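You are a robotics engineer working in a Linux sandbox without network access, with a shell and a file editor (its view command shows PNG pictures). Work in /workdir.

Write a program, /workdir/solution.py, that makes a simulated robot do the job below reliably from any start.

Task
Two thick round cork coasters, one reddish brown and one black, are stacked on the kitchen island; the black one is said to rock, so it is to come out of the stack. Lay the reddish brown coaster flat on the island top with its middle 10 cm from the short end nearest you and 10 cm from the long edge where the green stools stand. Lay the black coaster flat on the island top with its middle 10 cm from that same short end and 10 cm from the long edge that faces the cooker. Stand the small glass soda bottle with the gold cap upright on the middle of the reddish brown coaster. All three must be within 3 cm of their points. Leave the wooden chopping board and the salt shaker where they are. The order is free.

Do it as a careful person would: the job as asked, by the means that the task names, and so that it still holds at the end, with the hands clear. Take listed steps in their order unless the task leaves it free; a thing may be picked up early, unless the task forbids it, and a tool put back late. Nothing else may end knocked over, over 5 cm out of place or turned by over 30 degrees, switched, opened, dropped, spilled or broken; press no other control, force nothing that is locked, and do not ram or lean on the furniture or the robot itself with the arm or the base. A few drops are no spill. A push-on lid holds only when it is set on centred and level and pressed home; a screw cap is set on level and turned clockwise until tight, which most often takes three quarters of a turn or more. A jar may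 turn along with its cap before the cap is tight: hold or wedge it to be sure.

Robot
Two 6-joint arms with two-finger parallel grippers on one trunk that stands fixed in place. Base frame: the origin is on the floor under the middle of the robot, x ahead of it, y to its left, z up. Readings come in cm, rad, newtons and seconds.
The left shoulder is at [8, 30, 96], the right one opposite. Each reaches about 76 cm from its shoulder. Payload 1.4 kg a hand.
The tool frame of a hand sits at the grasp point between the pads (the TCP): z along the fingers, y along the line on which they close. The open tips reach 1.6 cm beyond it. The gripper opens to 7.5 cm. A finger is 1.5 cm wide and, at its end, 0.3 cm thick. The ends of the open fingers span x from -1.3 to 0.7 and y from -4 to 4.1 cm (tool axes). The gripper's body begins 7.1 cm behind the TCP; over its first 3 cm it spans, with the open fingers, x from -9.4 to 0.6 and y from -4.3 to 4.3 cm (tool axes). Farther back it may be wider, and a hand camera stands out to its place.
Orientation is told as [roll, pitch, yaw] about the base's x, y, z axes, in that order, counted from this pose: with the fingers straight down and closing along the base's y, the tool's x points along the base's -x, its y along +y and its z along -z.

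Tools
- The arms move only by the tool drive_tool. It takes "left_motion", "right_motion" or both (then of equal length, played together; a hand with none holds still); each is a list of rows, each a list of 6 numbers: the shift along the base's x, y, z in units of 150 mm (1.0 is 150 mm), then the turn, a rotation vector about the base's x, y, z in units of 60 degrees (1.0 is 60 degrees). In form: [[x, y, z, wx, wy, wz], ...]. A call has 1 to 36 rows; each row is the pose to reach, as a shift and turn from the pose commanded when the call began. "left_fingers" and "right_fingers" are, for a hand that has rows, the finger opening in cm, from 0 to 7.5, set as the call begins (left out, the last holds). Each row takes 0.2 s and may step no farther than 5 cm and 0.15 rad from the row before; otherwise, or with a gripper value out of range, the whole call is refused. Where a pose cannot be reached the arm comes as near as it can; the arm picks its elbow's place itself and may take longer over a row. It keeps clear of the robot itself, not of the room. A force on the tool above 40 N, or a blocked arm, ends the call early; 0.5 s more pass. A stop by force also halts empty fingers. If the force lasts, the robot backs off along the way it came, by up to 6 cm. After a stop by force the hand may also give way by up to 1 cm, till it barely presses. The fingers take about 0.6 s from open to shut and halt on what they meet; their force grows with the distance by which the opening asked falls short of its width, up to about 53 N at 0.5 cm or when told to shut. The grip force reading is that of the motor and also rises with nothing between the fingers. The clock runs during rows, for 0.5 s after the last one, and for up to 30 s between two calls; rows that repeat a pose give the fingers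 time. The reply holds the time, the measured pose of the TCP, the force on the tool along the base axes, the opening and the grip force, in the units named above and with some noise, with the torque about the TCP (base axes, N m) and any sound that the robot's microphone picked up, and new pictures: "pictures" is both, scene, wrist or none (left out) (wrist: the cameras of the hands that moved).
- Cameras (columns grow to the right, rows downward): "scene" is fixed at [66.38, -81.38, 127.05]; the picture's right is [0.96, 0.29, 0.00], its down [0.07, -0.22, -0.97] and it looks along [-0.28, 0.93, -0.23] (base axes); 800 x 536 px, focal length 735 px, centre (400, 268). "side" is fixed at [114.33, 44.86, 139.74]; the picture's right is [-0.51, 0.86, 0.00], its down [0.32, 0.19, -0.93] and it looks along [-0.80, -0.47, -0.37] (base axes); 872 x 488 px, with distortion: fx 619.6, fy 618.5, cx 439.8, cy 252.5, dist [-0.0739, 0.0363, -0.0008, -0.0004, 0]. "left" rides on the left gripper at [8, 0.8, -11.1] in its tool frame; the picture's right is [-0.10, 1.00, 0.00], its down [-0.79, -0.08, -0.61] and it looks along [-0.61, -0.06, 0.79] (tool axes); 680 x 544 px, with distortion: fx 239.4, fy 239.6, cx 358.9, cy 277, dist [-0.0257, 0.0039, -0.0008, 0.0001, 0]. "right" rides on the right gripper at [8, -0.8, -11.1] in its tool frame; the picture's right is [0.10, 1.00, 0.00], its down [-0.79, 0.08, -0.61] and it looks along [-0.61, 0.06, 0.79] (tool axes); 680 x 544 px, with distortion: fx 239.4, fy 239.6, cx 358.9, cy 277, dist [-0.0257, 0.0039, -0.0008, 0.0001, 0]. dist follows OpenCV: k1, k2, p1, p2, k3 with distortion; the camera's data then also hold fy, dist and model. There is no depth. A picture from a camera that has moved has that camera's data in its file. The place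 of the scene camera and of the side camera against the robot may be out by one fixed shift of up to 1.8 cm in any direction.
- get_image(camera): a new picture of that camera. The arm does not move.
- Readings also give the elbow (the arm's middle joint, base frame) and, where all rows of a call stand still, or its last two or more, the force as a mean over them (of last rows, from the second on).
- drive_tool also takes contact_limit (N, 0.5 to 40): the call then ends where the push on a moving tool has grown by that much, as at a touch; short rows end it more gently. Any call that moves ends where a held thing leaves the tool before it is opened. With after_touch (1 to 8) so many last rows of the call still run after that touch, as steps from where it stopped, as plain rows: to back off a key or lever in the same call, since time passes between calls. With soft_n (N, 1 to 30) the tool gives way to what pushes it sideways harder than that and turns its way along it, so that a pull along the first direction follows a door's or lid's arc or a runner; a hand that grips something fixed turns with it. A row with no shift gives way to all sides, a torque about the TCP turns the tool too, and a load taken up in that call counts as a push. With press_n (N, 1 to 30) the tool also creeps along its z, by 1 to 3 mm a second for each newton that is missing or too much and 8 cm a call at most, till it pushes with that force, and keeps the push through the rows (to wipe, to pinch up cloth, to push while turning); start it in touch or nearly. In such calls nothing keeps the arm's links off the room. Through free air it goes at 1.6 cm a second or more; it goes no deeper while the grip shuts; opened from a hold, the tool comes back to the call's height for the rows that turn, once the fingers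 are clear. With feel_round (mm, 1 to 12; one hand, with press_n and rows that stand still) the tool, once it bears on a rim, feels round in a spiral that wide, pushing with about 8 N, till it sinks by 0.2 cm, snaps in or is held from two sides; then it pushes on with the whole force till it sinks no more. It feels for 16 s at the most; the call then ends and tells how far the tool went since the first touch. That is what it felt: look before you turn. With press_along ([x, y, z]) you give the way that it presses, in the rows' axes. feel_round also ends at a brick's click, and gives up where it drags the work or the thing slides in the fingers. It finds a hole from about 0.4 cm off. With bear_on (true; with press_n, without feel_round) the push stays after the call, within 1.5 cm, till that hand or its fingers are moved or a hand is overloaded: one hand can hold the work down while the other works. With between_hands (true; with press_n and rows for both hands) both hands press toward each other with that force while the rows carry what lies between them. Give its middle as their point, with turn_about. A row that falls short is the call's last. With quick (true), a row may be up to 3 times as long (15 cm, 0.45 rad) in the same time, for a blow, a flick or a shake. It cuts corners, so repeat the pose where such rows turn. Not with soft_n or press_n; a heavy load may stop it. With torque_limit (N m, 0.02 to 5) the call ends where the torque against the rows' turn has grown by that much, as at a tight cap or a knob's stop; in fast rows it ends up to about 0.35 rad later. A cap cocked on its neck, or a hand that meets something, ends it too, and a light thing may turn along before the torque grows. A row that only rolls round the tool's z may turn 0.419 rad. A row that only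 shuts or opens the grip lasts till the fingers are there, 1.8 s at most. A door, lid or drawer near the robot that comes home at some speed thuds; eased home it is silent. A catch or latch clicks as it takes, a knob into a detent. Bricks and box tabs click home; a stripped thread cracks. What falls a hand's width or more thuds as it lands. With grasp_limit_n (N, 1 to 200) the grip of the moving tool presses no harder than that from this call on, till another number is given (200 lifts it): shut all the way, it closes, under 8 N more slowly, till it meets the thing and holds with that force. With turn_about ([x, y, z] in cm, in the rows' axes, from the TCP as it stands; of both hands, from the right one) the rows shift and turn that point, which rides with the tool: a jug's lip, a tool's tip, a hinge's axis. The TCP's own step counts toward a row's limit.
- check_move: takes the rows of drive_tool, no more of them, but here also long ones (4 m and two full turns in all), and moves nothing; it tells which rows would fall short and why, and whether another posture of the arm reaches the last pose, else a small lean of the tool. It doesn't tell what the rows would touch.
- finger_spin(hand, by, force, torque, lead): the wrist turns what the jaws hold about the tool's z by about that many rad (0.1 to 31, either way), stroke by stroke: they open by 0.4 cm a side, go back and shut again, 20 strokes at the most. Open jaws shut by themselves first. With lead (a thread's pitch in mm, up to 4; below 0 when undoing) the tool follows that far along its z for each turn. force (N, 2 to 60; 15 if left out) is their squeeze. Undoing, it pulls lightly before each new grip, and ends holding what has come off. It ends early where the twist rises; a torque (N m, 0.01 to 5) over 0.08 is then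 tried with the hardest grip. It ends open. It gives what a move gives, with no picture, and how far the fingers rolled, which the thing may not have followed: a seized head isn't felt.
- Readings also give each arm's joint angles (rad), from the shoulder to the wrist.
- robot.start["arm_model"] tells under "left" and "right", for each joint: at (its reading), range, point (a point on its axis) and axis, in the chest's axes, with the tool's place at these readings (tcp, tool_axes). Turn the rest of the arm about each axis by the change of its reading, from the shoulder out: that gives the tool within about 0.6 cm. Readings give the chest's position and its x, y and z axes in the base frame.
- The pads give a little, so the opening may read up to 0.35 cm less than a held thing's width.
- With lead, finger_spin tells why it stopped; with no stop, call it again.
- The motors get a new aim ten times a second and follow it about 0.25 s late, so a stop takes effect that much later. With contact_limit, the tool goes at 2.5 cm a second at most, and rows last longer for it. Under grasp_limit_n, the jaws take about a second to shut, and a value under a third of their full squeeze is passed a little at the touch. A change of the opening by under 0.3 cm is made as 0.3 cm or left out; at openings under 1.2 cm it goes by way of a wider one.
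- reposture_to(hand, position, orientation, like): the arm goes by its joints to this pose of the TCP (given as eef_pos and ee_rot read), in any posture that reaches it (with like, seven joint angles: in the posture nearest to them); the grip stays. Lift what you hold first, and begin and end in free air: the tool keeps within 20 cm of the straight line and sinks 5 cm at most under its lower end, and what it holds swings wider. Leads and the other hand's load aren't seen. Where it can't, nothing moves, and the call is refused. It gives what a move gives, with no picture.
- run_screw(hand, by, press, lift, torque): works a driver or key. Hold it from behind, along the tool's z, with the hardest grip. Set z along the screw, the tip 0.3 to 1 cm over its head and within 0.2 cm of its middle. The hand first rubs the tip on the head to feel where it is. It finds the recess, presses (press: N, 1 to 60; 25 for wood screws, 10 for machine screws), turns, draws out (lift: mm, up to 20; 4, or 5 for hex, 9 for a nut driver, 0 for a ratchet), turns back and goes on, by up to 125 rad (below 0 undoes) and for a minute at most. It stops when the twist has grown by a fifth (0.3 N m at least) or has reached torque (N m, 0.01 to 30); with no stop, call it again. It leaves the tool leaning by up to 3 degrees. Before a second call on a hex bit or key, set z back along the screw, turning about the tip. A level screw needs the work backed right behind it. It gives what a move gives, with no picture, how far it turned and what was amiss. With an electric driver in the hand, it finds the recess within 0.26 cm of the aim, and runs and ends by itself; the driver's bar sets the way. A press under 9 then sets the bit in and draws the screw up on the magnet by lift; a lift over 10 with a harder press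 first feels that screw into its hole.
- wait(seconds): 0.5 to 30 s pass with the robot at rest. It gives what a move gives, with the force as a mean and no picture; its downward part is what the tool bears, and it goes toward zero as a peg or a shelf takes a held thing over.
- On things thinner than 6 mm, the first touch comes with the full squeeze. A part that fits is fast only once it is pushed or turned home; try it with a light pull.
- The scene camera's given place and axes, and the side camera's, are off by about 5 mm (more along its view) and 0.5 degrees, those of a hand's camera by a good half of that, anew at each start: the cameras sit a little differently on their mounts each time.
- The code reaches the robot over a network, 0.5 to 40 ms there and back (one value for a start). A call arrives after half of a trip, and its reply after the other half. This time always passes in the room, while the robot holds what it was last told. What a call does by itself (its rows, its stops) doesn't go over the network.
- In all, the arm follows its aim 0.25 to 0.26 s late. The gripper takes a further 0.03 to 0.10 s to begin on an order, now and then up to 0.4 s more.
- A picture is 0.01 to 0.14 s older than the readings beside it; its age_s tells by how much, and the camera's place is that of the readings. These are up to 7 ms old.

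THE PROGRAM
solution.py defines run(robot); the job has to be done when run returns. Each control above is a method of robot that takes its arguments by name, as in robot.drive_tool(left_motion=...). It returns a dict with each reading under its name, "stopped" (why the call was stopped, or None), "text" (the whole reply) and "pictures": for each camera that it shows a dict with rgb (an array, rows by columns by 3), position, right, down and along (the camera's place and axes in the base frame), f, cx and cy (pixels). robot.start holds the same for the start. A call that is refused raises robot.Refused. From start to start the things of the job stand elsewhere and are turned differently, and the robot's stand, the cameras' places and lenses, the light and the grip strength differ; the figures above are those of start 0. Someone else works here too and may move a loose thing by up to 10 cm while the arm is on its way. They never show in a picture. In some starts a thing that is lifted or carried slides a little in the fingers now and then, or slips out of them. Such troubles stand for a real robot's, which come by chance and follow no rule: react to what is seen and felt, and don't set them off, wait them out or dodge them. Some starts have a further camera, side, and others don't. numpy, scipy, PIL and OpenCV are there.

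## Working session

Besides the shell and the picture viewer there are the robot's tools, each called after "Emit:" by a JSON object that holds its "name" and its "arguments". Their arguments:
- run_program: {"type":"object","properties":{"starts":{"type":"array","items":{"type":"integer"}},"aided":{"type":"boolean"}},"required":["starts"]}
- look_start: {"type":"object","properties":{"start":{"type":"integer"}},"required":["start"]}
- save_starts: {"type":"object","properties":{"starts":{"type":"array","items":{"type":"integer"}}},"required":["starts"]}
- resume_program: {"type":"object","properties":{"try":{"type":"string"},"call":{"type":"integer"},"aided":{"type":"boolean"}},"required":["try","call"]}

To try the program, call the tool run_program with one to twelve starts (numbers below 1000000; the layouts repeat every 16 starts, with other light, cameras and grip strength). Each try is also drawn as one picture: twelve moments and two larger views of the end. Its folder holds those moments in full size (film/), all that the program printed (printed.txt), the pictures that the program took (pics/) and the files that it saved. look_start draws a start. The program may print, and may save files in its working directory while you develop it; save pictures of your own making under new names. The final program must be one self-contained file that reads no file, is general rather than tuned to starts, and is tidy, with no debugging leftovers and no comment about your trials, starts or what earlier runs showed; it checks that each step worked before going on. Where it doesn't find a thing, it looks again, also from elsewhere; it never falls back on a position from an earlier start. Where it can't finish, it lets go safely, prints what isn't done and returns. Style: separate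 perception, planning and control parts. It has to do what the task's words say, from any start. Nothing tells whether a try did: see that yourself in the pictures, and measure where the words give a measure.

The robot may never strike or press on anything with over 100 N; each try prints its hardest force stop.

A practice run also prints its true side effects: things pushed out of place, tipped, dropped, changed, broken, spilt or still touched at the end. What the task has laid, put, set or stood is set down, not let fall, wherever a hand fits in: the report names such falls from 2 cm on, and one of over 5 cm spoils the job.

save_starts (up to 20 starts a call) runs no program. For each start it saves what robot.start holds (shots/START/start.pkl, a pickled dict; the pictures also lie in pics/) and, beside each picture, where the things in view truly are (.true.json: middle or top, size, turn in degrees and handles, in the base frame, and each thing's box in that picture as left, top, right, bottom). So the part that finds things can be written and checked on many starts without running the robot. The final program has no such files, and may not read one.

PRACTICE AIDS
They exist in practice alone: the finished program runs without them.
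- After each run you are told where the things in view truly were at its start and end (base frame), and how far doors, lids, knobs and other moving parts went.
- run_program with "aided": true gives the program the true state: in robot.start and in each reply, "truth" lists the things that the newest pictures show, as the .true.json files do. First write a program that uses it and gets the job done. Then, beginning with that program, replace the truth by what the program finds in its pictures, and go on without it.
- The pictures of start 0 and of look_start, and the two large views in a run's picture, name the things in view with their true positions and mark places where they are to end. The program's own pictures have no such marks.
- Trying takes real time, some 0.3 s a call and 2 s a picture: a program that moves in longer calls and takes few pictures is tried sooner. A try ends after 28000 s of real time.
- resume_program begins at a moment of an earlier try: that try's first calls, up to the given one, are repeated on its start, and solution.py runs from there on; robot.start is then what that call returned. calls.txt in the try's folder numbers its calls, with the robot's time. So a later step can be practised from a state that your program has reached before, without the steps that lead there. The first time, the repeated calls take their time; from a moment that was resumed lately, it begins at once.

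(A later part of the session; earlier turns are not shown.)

```bash
cd /workdir && ls -la . src dev runs && cat src/a_head.py src/b_kin.py
```

```text
.:
total 44
drwxr-xr-x  8 agent agent 4096 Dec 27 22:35 .
drwxr-xr-x 22 root  root  4096 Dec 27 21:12 ..
drwxr-xr-x  2 agent agent 4096 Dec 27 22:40 dev
drwxr-xr-x  2 agent agent 4096 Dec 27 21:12 pics
drwxr-xr-x 15 agent agent 4096 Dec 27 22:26 runs
drwxr-xr-x 34 agent agent 4096 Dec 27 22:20 shots
-rw-r--r--  1 agent agent 5887 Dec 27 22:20 solution.py
drwxr-xr-x  2 agent agent 4096 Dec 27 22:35 src
drwxr-xr-x  3 agent agent 4096 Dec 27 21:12 start0

dev:
total 2164
drwxr-xr-x 2 agent agent   4096 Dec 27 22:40 .
drwxr-xr-x 8 agent agent   4096 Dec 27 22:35 ..
-rw-r--r-- 1 agent agent   4721 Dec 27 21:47 base.py
-rw-r--r-- 1 agent agent  34699 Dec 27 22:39 cal.pkl
-rw-r--r-- 1 agent agent 365417 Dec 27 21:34 grip.jpg
-rw-r--r-- 1 agent agent    654 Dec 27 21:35 kin.py
-rw-r--r-- 1 agent agent   1880 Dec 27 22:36 lab.py
-rw-r--r-- 1 agent agent 479498 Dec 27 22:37 o.jpg
-rw-r--r-- 1 agent agent 662819 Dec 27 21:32 scenes0.jpg
-rw-r--r-- 1 agent agent 588595 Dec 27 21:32 scenes1.jpg
-rw-r--r-- 1 agent agent   1140 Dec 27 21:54 show.py
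-rw-r--r-- 1 agent agent   1296 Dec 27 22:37 t_cal.py
-rw-r--r-- 1 agent agent    828 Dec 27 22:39 t_cal2.py
-rw-r--r-- 1 agent agent   2111 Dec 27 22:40 t_cal3.py
-rw-r--r-- 1 agent agent    993 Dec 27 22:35 t_fing.py
-rw-r--r-- 1 agent agent   2366 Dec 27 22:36 t_fing2.py
-rw-r--r-- 1 agent agent    877 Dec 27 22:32 truthlib.py
-rw-r--r-- 1 agent agent   2109 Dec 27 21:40 viz.py
-rw-r--r-- 1 agent agent   1136 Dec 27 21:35 x1.py
-rw-r--r-- 1 agent agent    653 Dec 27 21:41 x2.py
-rw-r--r-- 1 agent agent   1992 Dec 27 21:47 x3.py
-rw-r--r-- 1 agent agent   1166 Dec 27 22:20 x4.py

runs:
total 60
drwxr-xr-x 15 agent agent 4096 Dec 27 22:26 .
drwxr-xr-x  8 agent agent 4096 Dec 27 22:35 ..
drwxr-xr-x  4 agent agent 4096 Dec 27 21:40 002_start0
drwxr-xr-x  4 agent agent 4096 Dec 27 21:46 003_start12
drwxr-xr-x  4 agent agent 4096 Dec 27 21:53 004_start12
drwxr-xr-x  4 agent agent 4096 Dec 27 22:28 006_start0
drwxr-xr-x  4 agent agent 4096 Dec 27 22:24 006_start1
drwxr-xr-x  4 agent agent 4096 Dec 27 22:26 006_start11
drwxr-xr-x  4 agent agent 4096 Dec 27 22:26 006_start13
drwxr-xr-x  4 agent agent 4096 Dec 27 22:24 006_start3
drwxr-xr-x  4 agent agent 4096 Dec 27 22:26 006_start5
drwxr-xr-x  4 agent agent 4096 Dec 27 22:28 006_start6
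drwxr-xr-x  4 agent agent 4096 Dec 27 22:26 006_start7
drwxr-xr-x  4 agent agent 4096 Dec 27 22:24 006_start8
drwxr-xr-x  4 agent agent 4096 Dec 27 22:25 006_start9

src:
total 40
drwxr-xr-x 2 agent agent  4096 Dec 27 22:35 .
drwxr-xr-x 8 agent agent  4096 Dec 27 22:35 ..
-rw-r--r-- 1 agent agent  3381 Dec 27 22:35 a_head.py
-rw-r--r-- 1 agent agent  4346 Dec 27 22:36 b_kin.py
-rw-r--r-- 1 agent agent 20003 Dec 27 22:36 c_vision.py
"""Unstack two coasters onto their places on the island and stand the bottle on the red one.

Perception fits the known shapes (island, board, coasters, bottle) to the edges in the pictures.
The same fit tells where a hand truly is, which its motor readings do only roughly.
Planning searches hands and approach directions for reachable, collision-free poses.
Control plays those poses, looks again before every contact and checks every step.

Lengths are in cm, angles in rad unless a name or a docstring says degrees.
"""
import itertools

import cv2
import numpy as np
from scipy.spatial.transform import Rotation

# ----------------------------------------------------------------------------------------------
# The things and the task
# ----------------------------------------------------------------------------------------------
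TABLE_Z = 90.0
ISLAND_LENGTH, ISLAND_WIDTH, ISLAND_SLAB = 126.0, 70.0, 3.0
BOARD_LENGTH, BOARD_WIDTH, BOARD_HEIGHT = 32.0, 24.0, 2.8
COASTER_RADIUS, COASTER_HEIGHT = 8.5, 2.4
BOTTLE_RADIUS, BOTTLE_HEIGHT = 2.7, 16.5
BOTTLE_PROFILE = np.array([[0.4, 2.7], [7.5, 2.7], [9.0, 2.45], [13.5, 1.3], [15.3, 1.25]])  # height, radius
CAP_RADIUS, CAP_HEIGHT = 1.45, 1.0
GOAL_INSET = 10.0

HANDS = ("left", "right")
UP = np.array([0.0, 0.0, 1.0])


# ----------------------------------------------------------------------------------------------
# Geometry
# ----------------------------------------------------------------------------------------------
def turn_x(angle):
    c, s = np.cos(angle), np.sin(angle)
    return np.array([[1, 0, 0], [0, c, -s], [0, s, c]])


def turn_y(angle):
    c, s = np.cos(angle), np.sin(angle)
    return np.array([[c, 0, s], [0, 1, 0], [-s, 0, c]])


def turn_z(angle):
    c, s = np.cos(angle), np.sin(angle)
    return np.array([[c, -s, 0], [s, c, 0], [0, 0, 1]])


def turn_by(vector):
    return Rotation.from_rotvec(vector).as_matrix()


def turn_vector(matrix):
    return Rotation.from_matrix(matrix).as_rotvec()


def unit(vectors):
    return vectors / np.maximum(np.linalg.norm(vectors, axis=-1, keepdims=True), 1e-9)


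def heading(angle):
    return np.array([np.cos(angle), np.sin(angle), 0.0])


def bearing(vector):
    return np.arctan2(vector[1], vector[0])


def gap_xy(a, b):
    return float(np.hypot(a[0] - b[0], a[1] - b[1]))


def ramp(value, low, high):
    return np.clip((value - low) / (high - low), 0.0, 1.0)


class Pose:
    """A position and an orientation. a @ b composes; a.at(points) takes local points outward."""

    def __init__(self, pos=(0, 0, 0), rot=np.eye(3)):
        self.pos, self.rot = np.array(pos, float), np.array(rot, float)

    def at(self, points):
        return np.asarray(points) @ self.rot.T + self.pos

    def local(self, points):
        return (np.asarray(points) - self.pos) @ self.rot

    def __matmul__(self, other):
        return Pose(self.at(other.pos), self.rot @ other.rot)

    def inverse(self):
        return Pose(-self.pos @ self.rot, self.rot.T)

    def shifted(self, shift):
        return Pose(self.pos + shift, self.rot)

    def stepped(self, step):
        """Shifted by step[:3] and turned about its own position by step[3:], both in outer axes."""
        return Pose(self.pos + step[:3], turn_by(step[3:]) @ self.rot)

    def step_to(self, other):
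        return np.r_[other.pos - self.pos, turn_vector(other.rot @ self.rot.T)]


# ----------------------------------------------------------------------------------------------
# The robot's build
# ----------------------------------------------------------------------------------------------
MIRROR = {"left": -1, "right": 1}
ARM_BASE = {"left": np.array([6.0, 30.0, 96.0]), "right": np.array([6.0, -30.0, 96.0])}
SHOULDER_OFFSET, UPPER_ARM, FOREARM, WRIST_LINK, ELBOW_BEND = 2.0, 26.4, 25.22, 7.4, 0.24
WRIST_TO_TCP = np.array([4.4, 0.0, 16.63])
JOINT_LOW = np.array([-2.583, -1.536, 0.035, -1.536, 0.035, -2.059])
JOINT_HIGH = np.array([3.019, 2.059, 3.054, 1.536, 3.107, 2.059])
FINGERS_DOWN = np.diag([-1.0, 1.0, -1.0])
FULL_OPEN, TIP_REACH = 7.5, 1.6
CAMERA_PLACE = np.array([8.0, 0.0, -11.1])
# One finger in tool axes, y counted outward from its pad: the blade, and the root that carries it.
FINGER_BLADE = np.array([[0.5, 0, 1.7], [-0.9, 0, 1.5], [0.5, 0.4, 1.6], [-0.7, 0.4, 1.6],
                         [0.4, 0, -4.7], [0.4, 2.8, -4.7], [-5.0, 0, -4.7], [-5.0, 2.8, -4.7]])
FINGER_ROOT = np.array(list(itertools.product((-9.4, 0.4), (0.0, 2.8), (-4.7, -7.1))))
GRIPPER_BODY = np.array(list(itertools.product((-9.4, 0.6), (-4.4, 4.4), (-5.8, -10.1))))


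def read_pose(reading, hand):
    turn = Rotation.from_euler("xyz", reading[hand + "_ee_rot"]).as_matrix()
    return Pose(reading[hand + "_eef_pos"], turn @ FINGERS_DOWN)


def read_joints(reading, hand):
    return np.delete(reading[hand + "_joint angles"], 2)


def forward(hand, joints):
    """The tool's pose, and the places of shoulder, elbow, wrist pitch joint and wrist centre."""
    side = MIRROR[hand]
    swing = turn_z(side * joints[0])
    pitch = joints[1] + joints[2] + joints[3]
    slopes = np.array([np.pi / 2, joints[1], joints[1] + joints[2] - ELBOW_BEND, pitch])
    links = np.c_[np.sin(slopes), np.zeros(4), np.cos(slopes)]
    links *= np.array([SHOULDER_OFFSET, UPPER_ARM, FOREARM, WRIST_LINK])[:, None]
    chain = ARM_BASE[hand] + np.cumsum(links, axis=0) @ swing.T
    rot = swing @ turn_y(pitch) @ turn_x(side * (joints[4] - np.pi / 2)) @ turn_z(side * joints[5])
    return Pose(chain[3] + rot @ WRIST_TO_TCP, rot), chain


def inverse(hand, pose):
    """Joint angles (elbow up) for a tool pose, or None where it is beyond the arm's length."""
    side = MIRROR[hand]
    wrist = pose.at(-WRIST_TO_TCP) - ARM_BASE[hand]
    swing = bearing(wrist)
    rot = turn_z(-swing) @ pose.rot
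    pitch = (np.arctan2(rot[0, 2], rot[2, 2]) + np.pi / 2) % (2 * np.pi) - np.pi / 2
    out = np.hypot(wrist[0], wrist[1]) - SHOULDER_OFFSET - WRIST_LINK * np.sin(pitch)
    high = wrist[2] - WRIST_LINK * np.cos(pitch)
    cosine = (out ** 2 + high ** 2 - UPPER_ARM ** 2 - FOREARM ** 2) / (2 * UPPER_ARM * FOREARM)
    if abs(cosine) > 1:
        return None
    bend = np.arccos(cosine)
    shoulder = np.arctan2(out, high) - np.arctan2(FOREARM * np.sin(bend), UPPER_ARM + FOREARM * cosine)
    elbow = bend + ELBOW_BEND
    yaw, roll = -np.arcsin(np.clip(rot[1, 2], -1, 1)), np.arctan2(rot[1, 0], rot[1, 1])
    return np.array([side * swing, shoulder, elbow, pitch - shoulder - elbow, side * yaw + np.pi / 2, side * roll])


def joint_room(joints):
    """How far the joints are from their nearest limit; negative where the posture is impossible."""
    return -1.0 if joints is None else min((joints - JOINT_LOW).min(), (JOINT_HIGH - joints).min())


def pointing(azimuth, dip, roll=0):
    """Fingers along an azimuth, dip degrees below level, rolled by degrees (0: camera underneath)."""
    return turn_z(azimuth) @ turn_y(np.radians(90 + dip)) @ turn_z(np.radians(roll))


def gripper_parts(opening):
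    """Corners of the gripper's convex parts, in tool axes."""
    pad = np.array([0, opening / 2, 0])
    return [GRIPPER_BODY] + [(part + pad) * [1, side, 1] for part in (FINGER_BLADE, FINGER_ROOT) for side in (1, -1)]


def arm_rods(tool, chain):
    """The arm's links, wrist motors and camera stalk as (start, end, radius)."""
    shoulder, elbow, pitch_joint, wrist = chain
    crest = unit(np.cross(wrist - pitch_joint, np.cross(UP, tool.at(-WRIST_TO_TCP) - shoulder)))
    return [(shoulder, elbow, 4.0), (elbow, pitch_joint, 3.6), (pitch_joint, wrist, 3.4),
            (wrist, wrist + 6 * crest, 3.2), (wrist, tool.at([-4.4, 0, -10]), 3.2),
            (tool.at([-2, 0, -12]), tool.at(CAMERA_PLACE + [0.8, 0, -1]), 1.6)]
```

```bash
cd /workdir && cat src/c_vision.py && cat dev/lab.py dev/base.py dev/truthlib.py dev/show.py dev/viz.py
```

```text
# ----------------------------------------------------------------------------------------------
# Perception: shapes
# ----------------------------------------------------------------------------------------------
class Prism:
    """An upright slab with a rounded-rectangle footprint, centred on its origin; also a cylinder."""

    def __init__(self, length, width, corner, low, high, spacing):
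        self.core, self.corner, self.low, self.high = np.array([length, width]) / 2 - corner, corner, low, high
        points, normals = [], []
        signs = [(1, 1), (-1, 1), (-1, -1), (1, -1)]
        for quarter, sign in enumerate(signs):
            centre, following = self.core * sign, self.core * signs[(quarter + 1) % 4]
            count = max(1, round(corner * np.pi / 2 / spacing))
            for angle in (quarter + (np.arange(count) + 0.5) / count) * np.pi / 2:
                normals.append(heading(angle))
                points.append(np.r_[centre, 0] + corner * normals[-1])
            count = round(np.linalg.norm(following - centre) / spacing)
            for share in (np.arange(count) + 0.5) / max(count, 1):
                normals.append(heading((quarter + 1) * np.pi / 2))
                points.append(np.r_[centre + share * (following - centre), 0] + corner * normals[-1])
        self.ring, self.normals = np.array(points), np.array(normals)

    def edges(self, eye):
        """Visible edge points, their directions, their outward directions, and which lie on the silhouette."""
        facing = np.einsum("ij,ij->i", eye - self.ring, self.normals) > 0
        parts = []
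        for level, sign in ((self.high, 1), (self.low, -1)):
            face_seen = sign * (eye[2] - level) > 0
            keep = facing | face_seen
            parts.append((self.ring[keep] + level * UP, np.cross(UP, self.normals[keep]),
                          self.normals[keep] + sign * UP, facing[keep] != face_seen))
        if not self.core.any():
            spread = np.arccos(min(1.0, self.corner / max(np.hypot(eye[0], eye[1]), 1e-6)))
            levels = np.linspace(self.low, self.high, 6)[1:-1, None]
            for sign in (1, -1):
                normal = heading(bearing(eye) + sign * spread)
                parts.append((self.corner * normal + levels * UP, np.tile(UP, (4, 1)), np.tile(normal, (4, 1)),
                              np.ones(4, bool)))
        return [np.concatenate(column) for column in zip(*parts)]

    def footprint_gap(self, points):
        """Signed distance of points from the footprint's outline."""
        beyond = np.abs(points[..., :2]) - self.core
        return np.linalg.norm(np.maximum(beyond, 0), axis=-1) + np.minimum(beyond.max(axis=-1), 0) - self.corner

    def gap(self, points):
        """Signed distance of points from the solid."""
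        side = self.footprint_gap(points)
        face = np.maximum(self.low - points[..., 2], points[..., 2] - self.high)
        return np.hypot(np.maximum(side, 0), np.maximum(face, 0)) + np.minimum(np.maximum(side, face), 0)


class BottleGlass:
    """The bottle's glass, a solid of revolution standing on its origin."""

    def edges(self, eye):
        levels = np.arange(BOTTLE_PROFILE[0, 0], BOTTLE_PROFILE[-1, 0], 0.5)
        radii = np.interp(levels, *BOTTLE_PROFILE.T)
        slopes = np.gradient(radii, levels)
        cosine = (radii + slopes * (eye[2] - levels)) / max(np.hypot(eye[0], eye[1]), 1e-6)
        keep = np.abs(cosine) < 0.8
        angles = bearing(eye) + np.concatenate([np.arccos(cosine[keep]), -np.arccos(cosine[keep])])
        levels, radii, slopes = (np.tile(column[keep], 2)[:, None] for column in (levels, radii, slopes))
        normals = np.c_[np.cos(angles), np.sin(angles), np.zeros(len(angles))]
        return radii * normals + levels * UP, unit(slopes * normals + UP), normals, np.ones(len(angles), bool)

    def gap(self, points):
        side = np.linalg.norm(points[..., :2], axis=-1) - np.interp(points[..., 2], *BOTTLE_PROFILE.T)
        face = np.maximum(-points[..., 2], points[..., 2] - BOTTLE_HEIGHT)
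        return np.hypot(np.maximum(side, 0), np.maximum(face, 0)) + np.minimum(np.maximum(side, face), 0)


class FingerOutline:
    """The outline of the fully open fingers as a hand's own camera sees it, in tool axes."""
    LINES = np.array([[[0.37, 4.21, 1.39], [0.37, 4.60, -0.79]], [[0.37, 4.77, -1.23], [0.07, 6.54, -4.69]],
                      [[-0.90, 3.75, 1.29], [-3.66, 3.75, -2.97]]])

    def edges(self, eye):
        parts = []
        for (start, end), outward in zip(self.LINES, (1, 1, -1)):
            for side in (1, -1):
                points = np.linspace(start, end, round(np.linalg.norm(end - start) / 0.3)) * [1, side, 1]
                parts.append((points, np.tile(unit(points[-1] - points[0]), (len(points), 1)),
                              np.tile([0.0, side * outward, 0.0], (len(points), 1)), np.ones(len(points), bool)))
        return [np.concatenate(column) for column in zip(*parts)]


COASTER_SHAPE = Prism(2 * COASTER_RADIUS, 2 * COASTER_RADIUS, COASTER_RADIUS, 0, COASTER_HEIGHT, 0.5)
CAP_SHAPE = Prism(2 * CAP_RADIUS, 2 * CAP_RADIUS, CAP_RADIUS, BOTTLE_HEIGHT - CAP_HEIGHT, BOTTLE_HEIGHT, 0.3)
# For each kind of thing: its parts as (shape, material). A thing's origin is the middle of its underside,
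# the island's that of its top.
PARTS = {
    "island": [(Prism(ISLAND_LENGTH, ISLAND_WIDTH, 0.3, -ISLAND_SLAB, 0, 1.0), "wood")],
    "board": [(Prism(BOARD_LENGTH, BOARD_WIDTH, 2.0, 0, BOARD_HEIGHT, 0.7), "board")],
    "red": [(COASTER_SHAPE, "red")],
    "black": [(COASTER_SHAPE, "black")],
    "bottle": [(BottleGlass(), "glass"), (CAP_SHAPE, "gold")],
    "fingers": [(FingerOutline(), "finger")],
}


class Body:
    """Something whose pose is estimated: the estimate, and what was expected before looking."""

    def __init__(self, kind, pose):
        self.kind, self.pose = kind, pose
        self.expect()

    def expect(self, shift=0.0, rise=0.0, tilt=0.0, spin=0.0):
        """Take the estimate as expected, uncertain by so many cm and degrees; all zero holds it fixed."""
        self.expected = self.pose
        self.spread = np.r_[shift, shift, rise, np.radians([tilt, tilt, spin])]
        return self

    @property
    def pos(self):
        return self.pose.pos

    @property
    def tilt(self):
        return np.degrees(np.arccos(np.clip(self.pose.rot[2, 2], -1, 1)))

    def gap(self, points):
        return PARTS[self.kind][0][0].gap(self.pose.local(points))

    def surprise(self):
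        """The estimate's departure from the expected pose in units of the spread, for the free axes."""
        free = self.spread > 0
        return self.expected.step_to(self.pose)[free] / self.spread[free]


# ----------------------------------------------------------------------------------------------
# Perception: pictures
# ----------------------------------------------------------------------------------------------
def likeness(material, colour):
    """How much colours (log brightness, log red/green, log green/blue) look like a material, 0 to 1."""
    light, red, yellow = np.moveaxis(colour, -1, 0)
    if material == "red":
        return ramp(red - 0.7 * yellow, 0.17, 0.30)
    if material == "black":
        return ramp(red + 0.5 * yellow, 0.27, 0.14) * ramp(red, -0.2, -0.1) * ramp(light, 5.0, 4.6)
    if material == "finger":
        return ramp(np.abs(red) + np.abs(yellow), 0.4, 0.25)
    if material == "gold":
        return ramp(yellow, 0.45, 0.9) * ramp(red, 0.1, 0.25)
    if material == "board":
        return ramp(yellow, 0.12, 0.3) * ramp(red, 0.1, 0.2) * ramp(red - 0.7 * yellow, 0.25, 0.15)
    if material == "wood":
        return ramp(red, 0.03, 0.1) * ramp(red, 0.5, 0.38) * ramp(yellow, 0.55, 0.38) * ramp(light, 3.5, 3.9)
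    if material == "green":
        return ramp(red, -0.01, -0.06) * ramp(yellow, 0.0, 0.06)
    return np.ones_like(light)


def picture_pose(picture):
    return Pose(picture["position"], np.array([picture["right"], picture["down"], picture["along"]]).T)


class View:
    """One picture. Its camera sits at `mount` on `carrier`, a Body: a hand's tool, or a fixed camera itself."""

    def __init__(self, picture, carrier, mount):
        self.carrier, self.mount = carrier, mount
        self.focal = np.array([picture["f"], picture.get("fy", picture["f"])])
        self.centre = np.array([picture["cx"], picture["cy"]]) - 0.5
        self.distortion = np.asarray(picture.get("dist", np.zeros(5)), float)
        log = np.log(cv2.GaussianBlur(picture["rgb"].astype(np.float32), (0, 0), 0.6) + 16)
        self.colour = np.dstack([log.mean(axis=2), log[..., 0] - log[..., 1], log[..., 1] - log[..., 2]])
        self.robot_depth = np.full(log.shape[:2], np.inf, np.float32)

    @property
    def camera(self):
        return self.carrier.pose @ self.mount

    def project(self, points):
        """Pixels and depths of points."""
        local = self.camera.local(points)
        depth = local[..., 2]
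        x, y = (np.clip(local[..., axis] / np.maximum(depth, 0.1), -3, 3) for axis in (0, 1))
        k1, k2, p1, p2, k3 = self.distortion
        r2 = x * x + y * y
        scale = 1 + r2 * (k1 + r2 * (k2 + r2 * k3))
        bent = np.stack([x * scale + 2 * p1 * x * y + p2 * (r2 + 2 * x * x),
                         y * scale + p1 * (r2 + 2 * y * y) + 2 * p2 * x * y], axis=-1)
        return bent * self.focal + self.centre, depth

    def mask(self, corners, radius=0.0):
        """Mark the picture as covered by the robot within the hull of these corners, widened by a radius."""
        pixels, depth = self.project(corners)
        ahead = depth > max(radius, 1.0)
        if ahead.sum() < 2 or np.abs(pixels[ahead]).max() > 3000:
            return
        pixels, depth = pixels[ahead], depth[ahead]
        circle = np.array([heading(angle)[:2] for angle in np.arange(8) * np.pi / 4])
        rim = pixels[:, None] + circle * (radius * self.focal[0] / depth + 3)[:, None, None]
        cover = np.zeros(self.robot_depth.shape, np.uint8)
        cv2.fillConvexPoly(cover, cv2.convexHull(rim.reshape(-1, 2).astype(np.int32)), 1)
        self.robot_depth[cover > 0] = np.minimum(self.robot_depth[cover > 0], depth.min() - radius)

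    def shows(self, pixels, depth):
        """Which of these projected points are in the picture and not behind the robot."""
        size = np.array(self.robot_depth.shape[::-1])
        inside = (depth > 3) & (pixels > 3).all(axis=-1) & (pixels < size - 4).all(axis=-1)
        column, row = np.moveaxis(np.clip(pixels, 0, size - 1).astype(int), -1, 0)
        return inside & (depth < self.robot_depth[row, column])

    def colours(self, pixels):
        """Interpolated colours at a two-dimensional array of pixels."""
        return cv2.remap(self.colour, pixels.astype(np.float32), None, cv2.INTER_LINEAR,
                         borderMode=cv2.BORDER_REPLICATE)


# ----------------------------------------------------------------------------------------------
# Perception: fitting shapes to edges
# ----------------------------------------------------------------------------------------------
EDGE_NOISE = {"wood": 1.5, "board": 3.0, "red": 1.0, "black": 1.2, "glass": 1.5, "gold": 1.0, "finger": 1.0}  # px
SAMPLE_SPACING = 5.0  # px


class Contour:
    """Points on the visible edges of one part of a body in one view, with the picture's edges near them."""

    def __init__(self, view, body, shape, material, others, reach):
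        self.view, self.body, self.material = view, body, material
        eye = view.camera.pos
        points, along, outward, silhouette = shape.edges(body.pose.local(eye))
        world = body.pose.at(points)
        pixels, depth = view.project(world)
        keep = view.shows(pixels, depth)
        for other in others:
            if keep.any():
                keep[keep] = ~hidden_by(other, world[keep], eye)
        travelled = np.cumsum(np.r_[0, np.linalg.norm(np.diff(pixels, axis=0), axis=1)])
        keep &= np.diff(np.r_[-1, travelled // (SAMPLE_SPACING / (2 if material == "gold" else 1))]) > 0
        self.points, self.pixels, self.silhouette = points[keep], pixels[keep], silhouette[keep]
        self.offsets = np.arange(-reach, reach + 1.0)
        if len(self.points):
            tangent, out = (view.project(body.pose.at(self.points + 0.05 * way[keep]))[0] - self.pixels
                            for way in (along, outward))
            normals = unit(tangent)[:, ::-1] * [1, -1]
            self.normals = normals * np.where(np.einsum("ij,ij->i", normals, out) < 0, -1, 1)[:, None]
            self.strength = self.measure(depth[keep])

    def measure(self, depth):
        """Edge strength (0 to 1) for each point at each offset along its normal."""
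        pad = 4
        offsets = np.arange(self.offsets[0] - pad, self.offsets[-1] + pad + 1)
        line = self.pixels[:, None] + offsets[None, :, None] * self.normals[:, None]
        across = self.normals[:, None, ::-1] * [1, -1]
        colour = np.mean([self.view.colours(line + shift * across) for shift in (-2, -1, 0, 1, 2)], axis=0)

        def at(shift):
            return colour[:, pad + shift:colour.shape[1] - pad + shift]

        contrast = np.linalg.norm((at(1) + 0.5 * at(2) - at(-1) - 0.5 * at(-2)) / 1.5 * [1, 2.5, 2], axis=-1)
        inner, outer = (likeness(self.material, (at(2 * sign) + at(3 * sign) + at(4 * sign)) / 3) for sign in (-1, 1))
        if self.material in ("red", "black", "gold"):
            fitting = np.where(self.silhouette[:, None], inner * (1 - 0.7 * outer), 0.6 * inner * outer)
        else:
            fitting = (0.15 + 0.85 * inner) * np.where(self.silhouette[:, None], 1.0, 0.15 + 0.85 * outer)
        seen = self.view.shows(line[:, pad:-pad], depth[:, None])
        return contrast / (contrast + 0.12) * fitting * seen

    def position(self):
        """Where the points lie along their normals with the present estimates, in px."""
        pixels = self.view.project(self.body.pose.at(self.points))[0]
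        return np.einsum("ij,ij->i", pixels - self.pixels, self.normals)

    def slopes(self, columns, count):
        """How position() changes with the free pose axes, each in units of its spread."""
        world = self.body.pose.at(self.points)
        here = self.view.project(world)[0]
        pull = np.stack([np.einsum("ij,ij->i", self.view.project(world + 0.01 * axis)[0] - here, self.normals)
                         for axis in np.eye(3)], axis=1) / 0.01
        slopes = np.zeros((len(world), count))
        for body, sign in ((self.body, 1), (self.view.carrier, -1)):
            if body in columns:
                full = np.c_[pull, np.cross(world - body.pos, pull)] * body.spread
                slopes[:, columns[body]] = sign * full[:, body.spread > 0]
        return slopes

    def nearest_edges(self, width):
        """For each point the offset and the strength of the best edge within about `width` px of it."""
        strength = self.strength
        peaks = (strength[:, 1:-1] >= strength[:, :-2]) & (strength[:, 1:-1] > strength[:, 2:])
< truncated lines 286-299 >
... np.linspace(-20, 20, 41), 0.6, lengths)
    return body.gap(points[:, None] + steps[..., None] * (rays / lengths)[:, None]).min(axis=1) < 0.1


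class Fit:
    """Adjusts the free poses of bodies and cameras until the bodies' edges lie on the pictures' edges."""

    def __init__(self, views, bodies):
        self.views, self.bodies = views, bodies
        self.columns, self.count = {}, 0
        for body in bodies + [view.carrier for view in views]:
            size = int((body.spread > 0).sum())
            if size and body not in self.columns:
                self.columns[body] = slice(self.count, self.count + size)
                self.count += size
        self.contours = []

    def trace(self, reach):
        self.contours = []
        for view, body in itertools.product(self.views, self.bodies):
            others = [other for other in self.bodies if other is not body and other.kind not in ("island", "fingers")]
            for shape, material in PARTS[body.kind]:
                contour = Contour(view, body, shape, material, others, reach)
                if len(contour.points) > 2:
                    self.contours.append(contour)

    def surprise(self):
        return np.concatenate([body.surprise() for body in self.columns])

    def apply(self, step):
        for body, columns in self.columns.items():
            full = np.zeros(6)
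            full[body.spread > 0] = step[columns]
            body.pose = body.pose.stepped(full * body.spread)

    def search(self, reach):
        """A wide random search that narrows round after round; it gets past edges that merely lie nearer."""
        self.trace(reach)
        if not self.contours:
            return self
        slopes = np.concatenate([contour.slopes(self.columns, self.count) for contour in self.contours])
        strength = np.concatenate([c.strength / EDGE_NOISE[c.material] for c in self.contours]).astype(np.float32)
        rows, start = np.arange(len(strength)), self.surprise()
        random = np.random.default_rng(0)
        mean, scatter = -start, np.eye(self.count)
        for blur in np.geomspace(reach / 7, 1.0, 14):
            size = 2 * int(blur / 2) + 1
            table = cv2.GaussianBlur(cv2.dilate(strength, np.ones((1, size))), (0, 1), blur * 0.6)
            trials = random.multivariate_normal(mean, scatter, 700, method="cholesky")
            places = np.clip(np.rint(trials @ slopes.T).astype(int) + reach, 0, 2 * reach)
            scores = table[rows, places].sum(axis=1) - 0.5 * ((trials + start) ** 2).sum(axis=1)
            best = trials[np.argsort(-scores)[:60]]
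            mean = best.mean(axis=0)
            scatter = 0.85 * np.atleast_2d(np.cov(best.T)) + 0.25 * scatter
        self.apply(mean)
        return self

    def refine(self, widths=(4.0, 2.5, 1.5)):
        """Robust least squares on the nearest edges."""
        for width in widths:
            self.trace(int(2.5 * width) + 2)
            for _ in range(3 if self.count else 0):
                normal, gradient = np.eye(self.count), -self.surprise()
                for contour in self.contours:
                    target, strength = contour.nearest_edges(width)
                    miss = target - contour.position()
                    weight = strength / (1 + (miss / width) ** 2) ** 2 / EDGE_NOISE[contour.material] ** 2
                    slopes = contour.slopes(self.columns, self.count)
                    normal += slopes.T @ (slopes * weight[:, None])
                    gradient += slopes.T @ (weight * miss)
                self.apply(np.linalg.solve(normal, gradient))
        return self

    def support(self, body, view=None):
        """How many of a body's silhouette points lie on a fitting edge, and what share of the visible ones that is."""
        hits = []
        for contour in self.contours:
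            if contour.body is body and view in (None, contour.view):
                target, strength = contour.nearest_edges(2.0)
                hit = (np.abs(target - contour.position()) < 2.0) & (strength > 0.15)
                hits.extend(hit[contour.silhouette])
        return int(np.sum(hits)), float(np.sum(hits)) / max(len(hits), 1)


import sys,glob,pickle,time,json,os
exec(''.join(open(f).read() for f in sorted(glob.glob('/workdir/src/[a-y]_*.py'))))
np.set_printoptions(precision=2,suppress=True,linewidth=170)
from truthlib import truth,start
from viz import sheet
def true_bodies(s):
    T=truth(s);y=T['island'][2];Rz=turn_z(y)
    return dict(island=Body('island',Pose(np.r_[T['island'][:2],90]+63*heading(y),Rz)),board=Body('board',Pose(np.r_[T['board'][:2],90],Rz)),
      red=Body('red',Pose(np.r_[T['red'],95.2])),black=Body('black',Pose(np.r_[T['black'],92.8])),bottle=Body('bottle',Pose(np.r_[T['bottle'],90])))
def paint(fit,view,rgb,k=1,box=None):
    im=cv2.resize((255*(rgb[...,::-1]/255.)**.75).astype(np.uint8),None,fx=k,fy=k,interpolation=cv2.INTER_CUBIC)
    for c in fit.contours:
        if c.view is not view: continue
        t,s=c.nearest_edges(2.);p=c.position()
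        for u,n,a,b,w in zip(c.pixels,c.normals,p,t,s):
            ok=abs(a-b)<2 and w>.15
            cv2.circle(im,tuple((((u+n*a+.5)*k-.5)*16).astype(int)),16,(0,255,0) if ok else (255,0,255),-1,cv2.LINE_AA,4)
    if box: im=im[box[1]*k:box[3]*k,box[0]*k:box[2]*k]
    return im
def cal_mount(o,h):
    c=o['pictures'][h];m=read_pose(o,h).inverse()@picture_pose(c)
    cam=Body('camera',m).expect(.3,.3,.3,.3);F=Body('fingers',Pose())
    f=Fit([View(c,cam,Pose())],[F]).search(24).refine();return cam.pose
def mask_robot(v,o,true=None):
    for h in HANDS:
        tool=(true or {}).get(h) or read_pose(o,h)
        for part in gripper_parts(o[h+'_width']): v.mask(tool.at(part))
        if v.carrier.kind!=h:
            for a,b,r in arm_rods(tool,forward(h,read_joints(o,h))[1]): v.mask(np.array([a,b]),r+1)
        else: v.mask(tool.at(np.array([[-4.4,0,-10],[-4.4,0,-14]])),3.2)
def hview(o,h,mount,sp=(.8,.8,2.5,2.)):
    v=View(o['pictures'][h],Body(h,read_pose(o,h)).expect(*sp),mount);mask_robot(v,o);return v
import numpy as np, pickle, cv2, os, time
from scipy.spatial.transform import Rotation as Rot
np.set_printoptions(precision=2,suppress=True,linewidth=160)
DOWN=np.diag([-1.,1.,-1.])
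def rx(a): c,s=np.cos(a),np.sin(a); return np.array([[1,0,0],[0,c,-s],[0,s,c]])
def ry(a): c,s=np.cos(a),np.sin(a); return np.array([[c,0,s],[0,1,0],[-s,0,c]])
def rz(a): c,s=np.cos(a),np.sin(a); return np.array([[c,-s,0],[s,c,0],[0,0,1]])
def rpy2R(r): return Rot.from_euler('xyz',r).as_matrix()@DOWN
def R2rpy(R): return Rot.from_matrix(R@DOWN).as_euler('xyz')
def rv(R): return Rot.from_matrix(R).as_rotvec()
def vr(v): return Rot.from_rotvec(v).as_matrix()
SIGN={'left':-1,'right':1}
BASE={'left':np.array([6,30,96.]),'right':np.array([6,-30,96.])}
L1,L2,L3,BEND=26.4,25.22,7.40,0.2400
TOOL=np.array([4.4,0,16.63])
LO=np.array([-2.583,-1.536,0.035,-1.536,0.035,-2.059]);HI=np.array([3.019,2.059,3.054,1.536,3.107,2.059])
def fk(h,q,full=False):
    s=SIGN[h];Z=rz(s*q[0]);d=lambda a:Z@np.array([np.sin(a),0,np.cos(a)])
    S=BASE[h]+2*Z[:,0];E=S+L1*d(q[1]);J=E+L2*d(q[1]+q[2]-BEND);ph=q[1]+q[2]+q[3];W=J+L3*d(ph)
    R=Z@ry(ph)@rx(s*(q[4]-np.pi/2))@rz(s*q[5])
    if full: return W+R@TOOL,R,(S,E,J,W)
    return W+R@TOOL,R
def ik(h,p,R):
    s=SIGN[h];W=np.asarray(p)-R@TOOL-BASE[h];psi=np.arctan2(W[1],W[0]);M=rz(-psi)@R
    a=-np.arcsin(np.clip(M[1,2],-1,1));ph=np.arctan2(M[0,2],M[2,2]);b=np.arctan2(M[1,0],M[1,1])
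    if ph<-np.pi/2: ph+=2*np.pi
    r=np.hypot(W[0],W[1])-2-L3*np.sin(ph);z=W[2]-L3*np.cos(ph);D=np.hypot(r,z)
    c=(D*D-L1*L1-L2*L2)/(2*L1*L2)
    if abs(c)>1: return None
    e=np.arccos(c);q1=np.arctan2(r,z)-np.arctan2(L2*np.sin(e),L1+L2*np.cos(e))
    return np.array([s*psi,q1,e+BEND,ph-q1-e-BEND,s*a+np.pi/2,s*b])
def margin(q): return -9 if q is None else min((q-LO).min(),(HI-q).min())
def aim(az,dip,roll):
    """fingers point along azimuth az, dip below horizontal; roll 0 = camera under (deg)"""
    return rz(np.radians(az))@ry(np.radians(90+dip))@rz(np.radians(roll))
def q6(j): return np.array([j[0],j[1],j[3],j[4],j[5],j[6]])
LOG=[]
_OUT=open('log.txt','w') if __name__!='base' else None
def say(*a): print(*a,file=_OUT,flush=True)
def tippose(tip,az,dip,roll,w):
    R=aim(az,dip,roll);return np.array(tip,float)+R[:,1]*np.sign(roll)*w/2-R[:,2]*1.6,R
def things(o,name): return [t for t in o.get('truth',[]) if name in t['name']]
class Arm:
    def __init__(s,robot,h):
        s.r=robot;s.h=h;s.read(robot.start);s.cp,s.cR=s.p.copy(),s.R.copy()
    def read(s,o):
        h=s.h;s.o=o;s.p=np.array(o[h+'_eef_pos']);s.R=rpy2R(o[h+'_ee_rot']);s.q=q6(o[h+'_joint angles']);s.f=np.array(o[h+'_wrist_force']);s.w=o[h+'_width']
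    def rows(s,poses): return [list(map(float,np.r_[(p-s.cp)/15,rv(R@s.cR.T)/(np.pi/3)])) for p,R in poses]
    def play(s,poses,fingers=None,tag='',**kw):
        pic=kw.pop('pictures',None)
        for i in range(0,len(poses),36):
            ch=poses[i:i+36];a={s.h+'_motion':s.rows(ch)}
            if fingers is not None: a[s.h+'_fingers']=fingers
            if pic and i+36>=len(poses): a['pictures']=pic
            o=s.r.drive_tool(**a,**kw);s.read(o);s.cp,s.cR=ch[-1]
            s.show(tag)
            if o['stopped']:
                s.cp,s.cR=s.p.copy(),s.R.copy();break
        return o
    def show(s,tag):
        extra=[l for l in s.o['text'].split('\n') if not l.startswith(('left_','right_','t:','chest'))]
        extra=[l[:150] for l in extra if 'joints allow' not in l]
        tr=[(t['centre'],t['tilt']) for t in s.o.get('truth',[]) if 'trivet' in t['name'] or 'bottle' in t['name']] if s.o['pictures'] else ''
        say(f"{tag} t={s.o['t']:.1f} {s.h[0]} p={s.p} e={s.p-s.cp} r={np.degrees(rv(s.R@s.cR.T)).round(1)} f={s.f} w={s.w} g={s.o[s.h+'_grip_force']}",extra or '',tr)
        LOG.append(dict(tag=tag,h=s.h,cp=s.cp,cR=s.cR,o=s.o))
    def line(s,p,R=None,step=3.,ang=.12,hold=0,**kw):
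        R=s.cR if R is None else R;p=np.array(p,float);v=rv(R@s.cR.T)
        n=int(max(1,np.ceil(np.linalg.norm(p-s.cp)/step),np.ceil(np.linalg.norm(v)/ang)))
        return s.play([(s.cp+(p-s.cp)*k/n,vr(v*k/n)@s.cR) for k in range(1,n+1)]+[(p,R)]*hold,**kw)
    def jpath(s,p,R):
        q0=np.clip(ik(s.h,s.cp,s.cR),LO,HI);q1=ik(s.h,p,R)
        assert margin(q1)>0,(p,q1)
        n=2
        while True:
            P=[(s.cp,s.cR)]+[fk(s.h,q0+(q1-q0)*k/n) for k in range(1,n+1)]
            if all(np.linalg.norm(a[0]-b[0])<4 and np.linalg.norm(rv(a[1]@b[1].T))<.14 for a,b in zip(P,P[1:])): return P[1:]
            n+=1
    def joint(s,p,R,hold=1,**kw):
        P=s.jpath(np.array(p,float),R);return s.play(P+[P[-1]]*hold,**kw)
    def grip(s,w,n=5,**kw): return s.play([(s.cp,s.cR)]*n,fingers=w,**kw)
def save(): pickle.dump(LOG,open('log.pkl','wb'))
import json,numpy as np,pickle,glob
from base import rz
def truth(s):
    """true layout of a start: island near-edge middle & yaw, board, red, black, bottle"""
    T={}
    for k in (s%16,s%16+16):
        for f in glob.glob(f'/workdir/shots/{k}/pics/*.true.json'):
            for t in json.load(open(f))['things']:
                n=t['name']
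                if 'trivet' in n: T['red' if t['centre'][2]>95 else 'black']=np.array(t['centre'][:2])
                if 'bottle' in n: T['bottle']=np.array(t['centre'][:2])
                if 'island' in n:
                    y=np.radians(t['yaw']);T['island']=np.r_[np.array(t['top'][:2])+rz(y)[:2,:2]@[-63,-.2],y]
    T.setdefault('island',np.array([38,-5.7,0.]))
    y=T['island'][2];T['board']=np.r_[T['red']+rz(y)[:2,:2]@[11.5,0],y]
    return T
def start(s): return pickle.load(open(f'/workdir/shots/{s}/start.pkl','rb'))
import sys,glob
from viz import *
def load(run=None):
    d=sorted(glob.glob('/workdir/runs/*'))[-1] if run is None else glob.glob(f'/workdir/runs/{run}*')[0]
    return pickle.load(open(d+'/log.pkl','rb'))
def cropat(c,P,half=14,size=400):
    uv=proj(c,[P])[0];r=c['f']*half/((np.array(P)-c['position'])@c['along'])
    M=np.array([[size/2/r,0,size/2-uv[0]*size/2/r],[0,size/2/r,size/2-uv[1]*size/2/r]])
    return cv2.warpAffine(c['rgb'][...,::-1],M,(size,size),flags=cv2.INTER_CUBIC)
def gam(im,g=.7): return (255*(im/255.)**g).astype(np.uint8)
def steps(L,idx,path='o.jpg',size=300,cols=6,half=13):
    rows=[[],[]]
    for i in idx:
        e=L[i];P=e['o'][e['h']+'_eef_pos'];pc=e['o']['pictures']
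        a=gam(cropat(pc['scene'],P,half,size)) if 'scene' in pc else np.zeros((size,size,3),np.uint8)
        b=gam(cv2.resize(pc[e['h']]['rgb'][60:400,190:530,::-1],(size,size)))
        cv2.putText(a,f"{i} {e['tag']}",(5,20),0,.6,(0,255,255),2);rows[0].append(a);rows[1].append(b)
    ims=[np.vstack(x) for x in zip(*rows)]
    sheet(ims,cols,path)
if __name__=='__main__':
    steps(load(sys.argv[1]),[int(a) for a in sys.argv[2:]])
import numpy as np,cv2,pickle,json
from base import *
def proj(c,P,R=None,t=None):
    R=np.array([c['right'],c['down'],c['along']]) if R is None else R
    t=np.array(c['position']) if t is None else t
    X=(np.asarray(P,float)-t)@R.T;z=X[...,2];x=X[...,0]/z;y=X[...,1]/z
    k=c.get('dist',[0]*5);r2=x*x+y*y;g=1+k[0]*r2+k[1]*r2*r2
    xd=x*g+2*k[2]*x*y+k[3]*(r2+2*x*x);yd=y*g+k[2]*(r2+2*y*y)+2*k[3]*x*y
    uv=np.stack([c['f']*xd+c['cx'],c.get('fy',c['f'])*yd+c['cy']],-1)
    uv[(z<1)|(r2>6)]=np.nan
    return uv
def circ(c,r,z,n=90):
    a=np.linspace(0,2*np.pi,n);return np.c_[c[0]+r*np.cos(a),c[1]+r*np.sin(a),np.full(n,z)]
def rect(c,sx,sy,yaw,z,n=60):
    K=np.array([[1,1],[1,-1],[-1,-1],[-1,1],[1,1]])*[sx/2,sy/2]
    P=np.vstack([np.linspace(K[i],K[i+1],n) for i in range(4)])@rz(np.radians(yaw))[:2,:2].T+c[:2]
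    return np.c_[P,np.full(len(P),z)]
def curves(truth):
    C=[]
    for t in truth:
        if t['name']=='cork trivet': C+=[circ(t['centre'],8.5,z) for z in t['foot_top_z']]
        if t['name']=='island top': C+=[rect(np.array(t['top'])+rz(np.radians(t['yaw']))@[0,-.2,0],126,70,t['yaw'],90)]
        if t['name']=='chopping board': C+=[rect(np.array(t['centre']),32,24,t['yaw'],92.8)]
        if 'bottle' in t['name']: C+=[circ(t['centre'],2.7,t['foot_top_z'][0]),circ(t['centre'],1.4,t['foot_top_z'][1])]
    return C
def draw(c,C,col=(0,255,0),im=None,R=None,t=None):
    im=np.ascontiguousarray(c['rgb'][...,::-1]).copy() if im is None else im
    for P in C:
        uv=proj(c,P,R,t)
        for a,b in zip(uv,uv[1:]):
            if np.isfinite(a).all() and np.isfinite(b).all() and np.abs(a).max()<3000: cv2.line(im,tuple((a*16).astype(int)),tuple((b*16).astype(int)),col,1,cv2.LINE_AA,4)
    return im
def sheet(ims,cols,path,w=None):
    h0,w0=ims[0].shape[:2];w=w or w0;h=int(h0*w/w0)
    ims=[cv2.resize(i,(w,h),interpolation=cv2.INTER_AREA) for i in ims]
    while len(ims)%cols: ims.append(np.zeros_like(ims[0]))
    cv2.imwrite(path,np.vstack([np.hstack(ims[i:i+cols]) for i in range(0,len(ims),cols)]),[cv2.IMWRITE_JPEG_QUALITY,90] if path.endswith('jpg') else [])
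```

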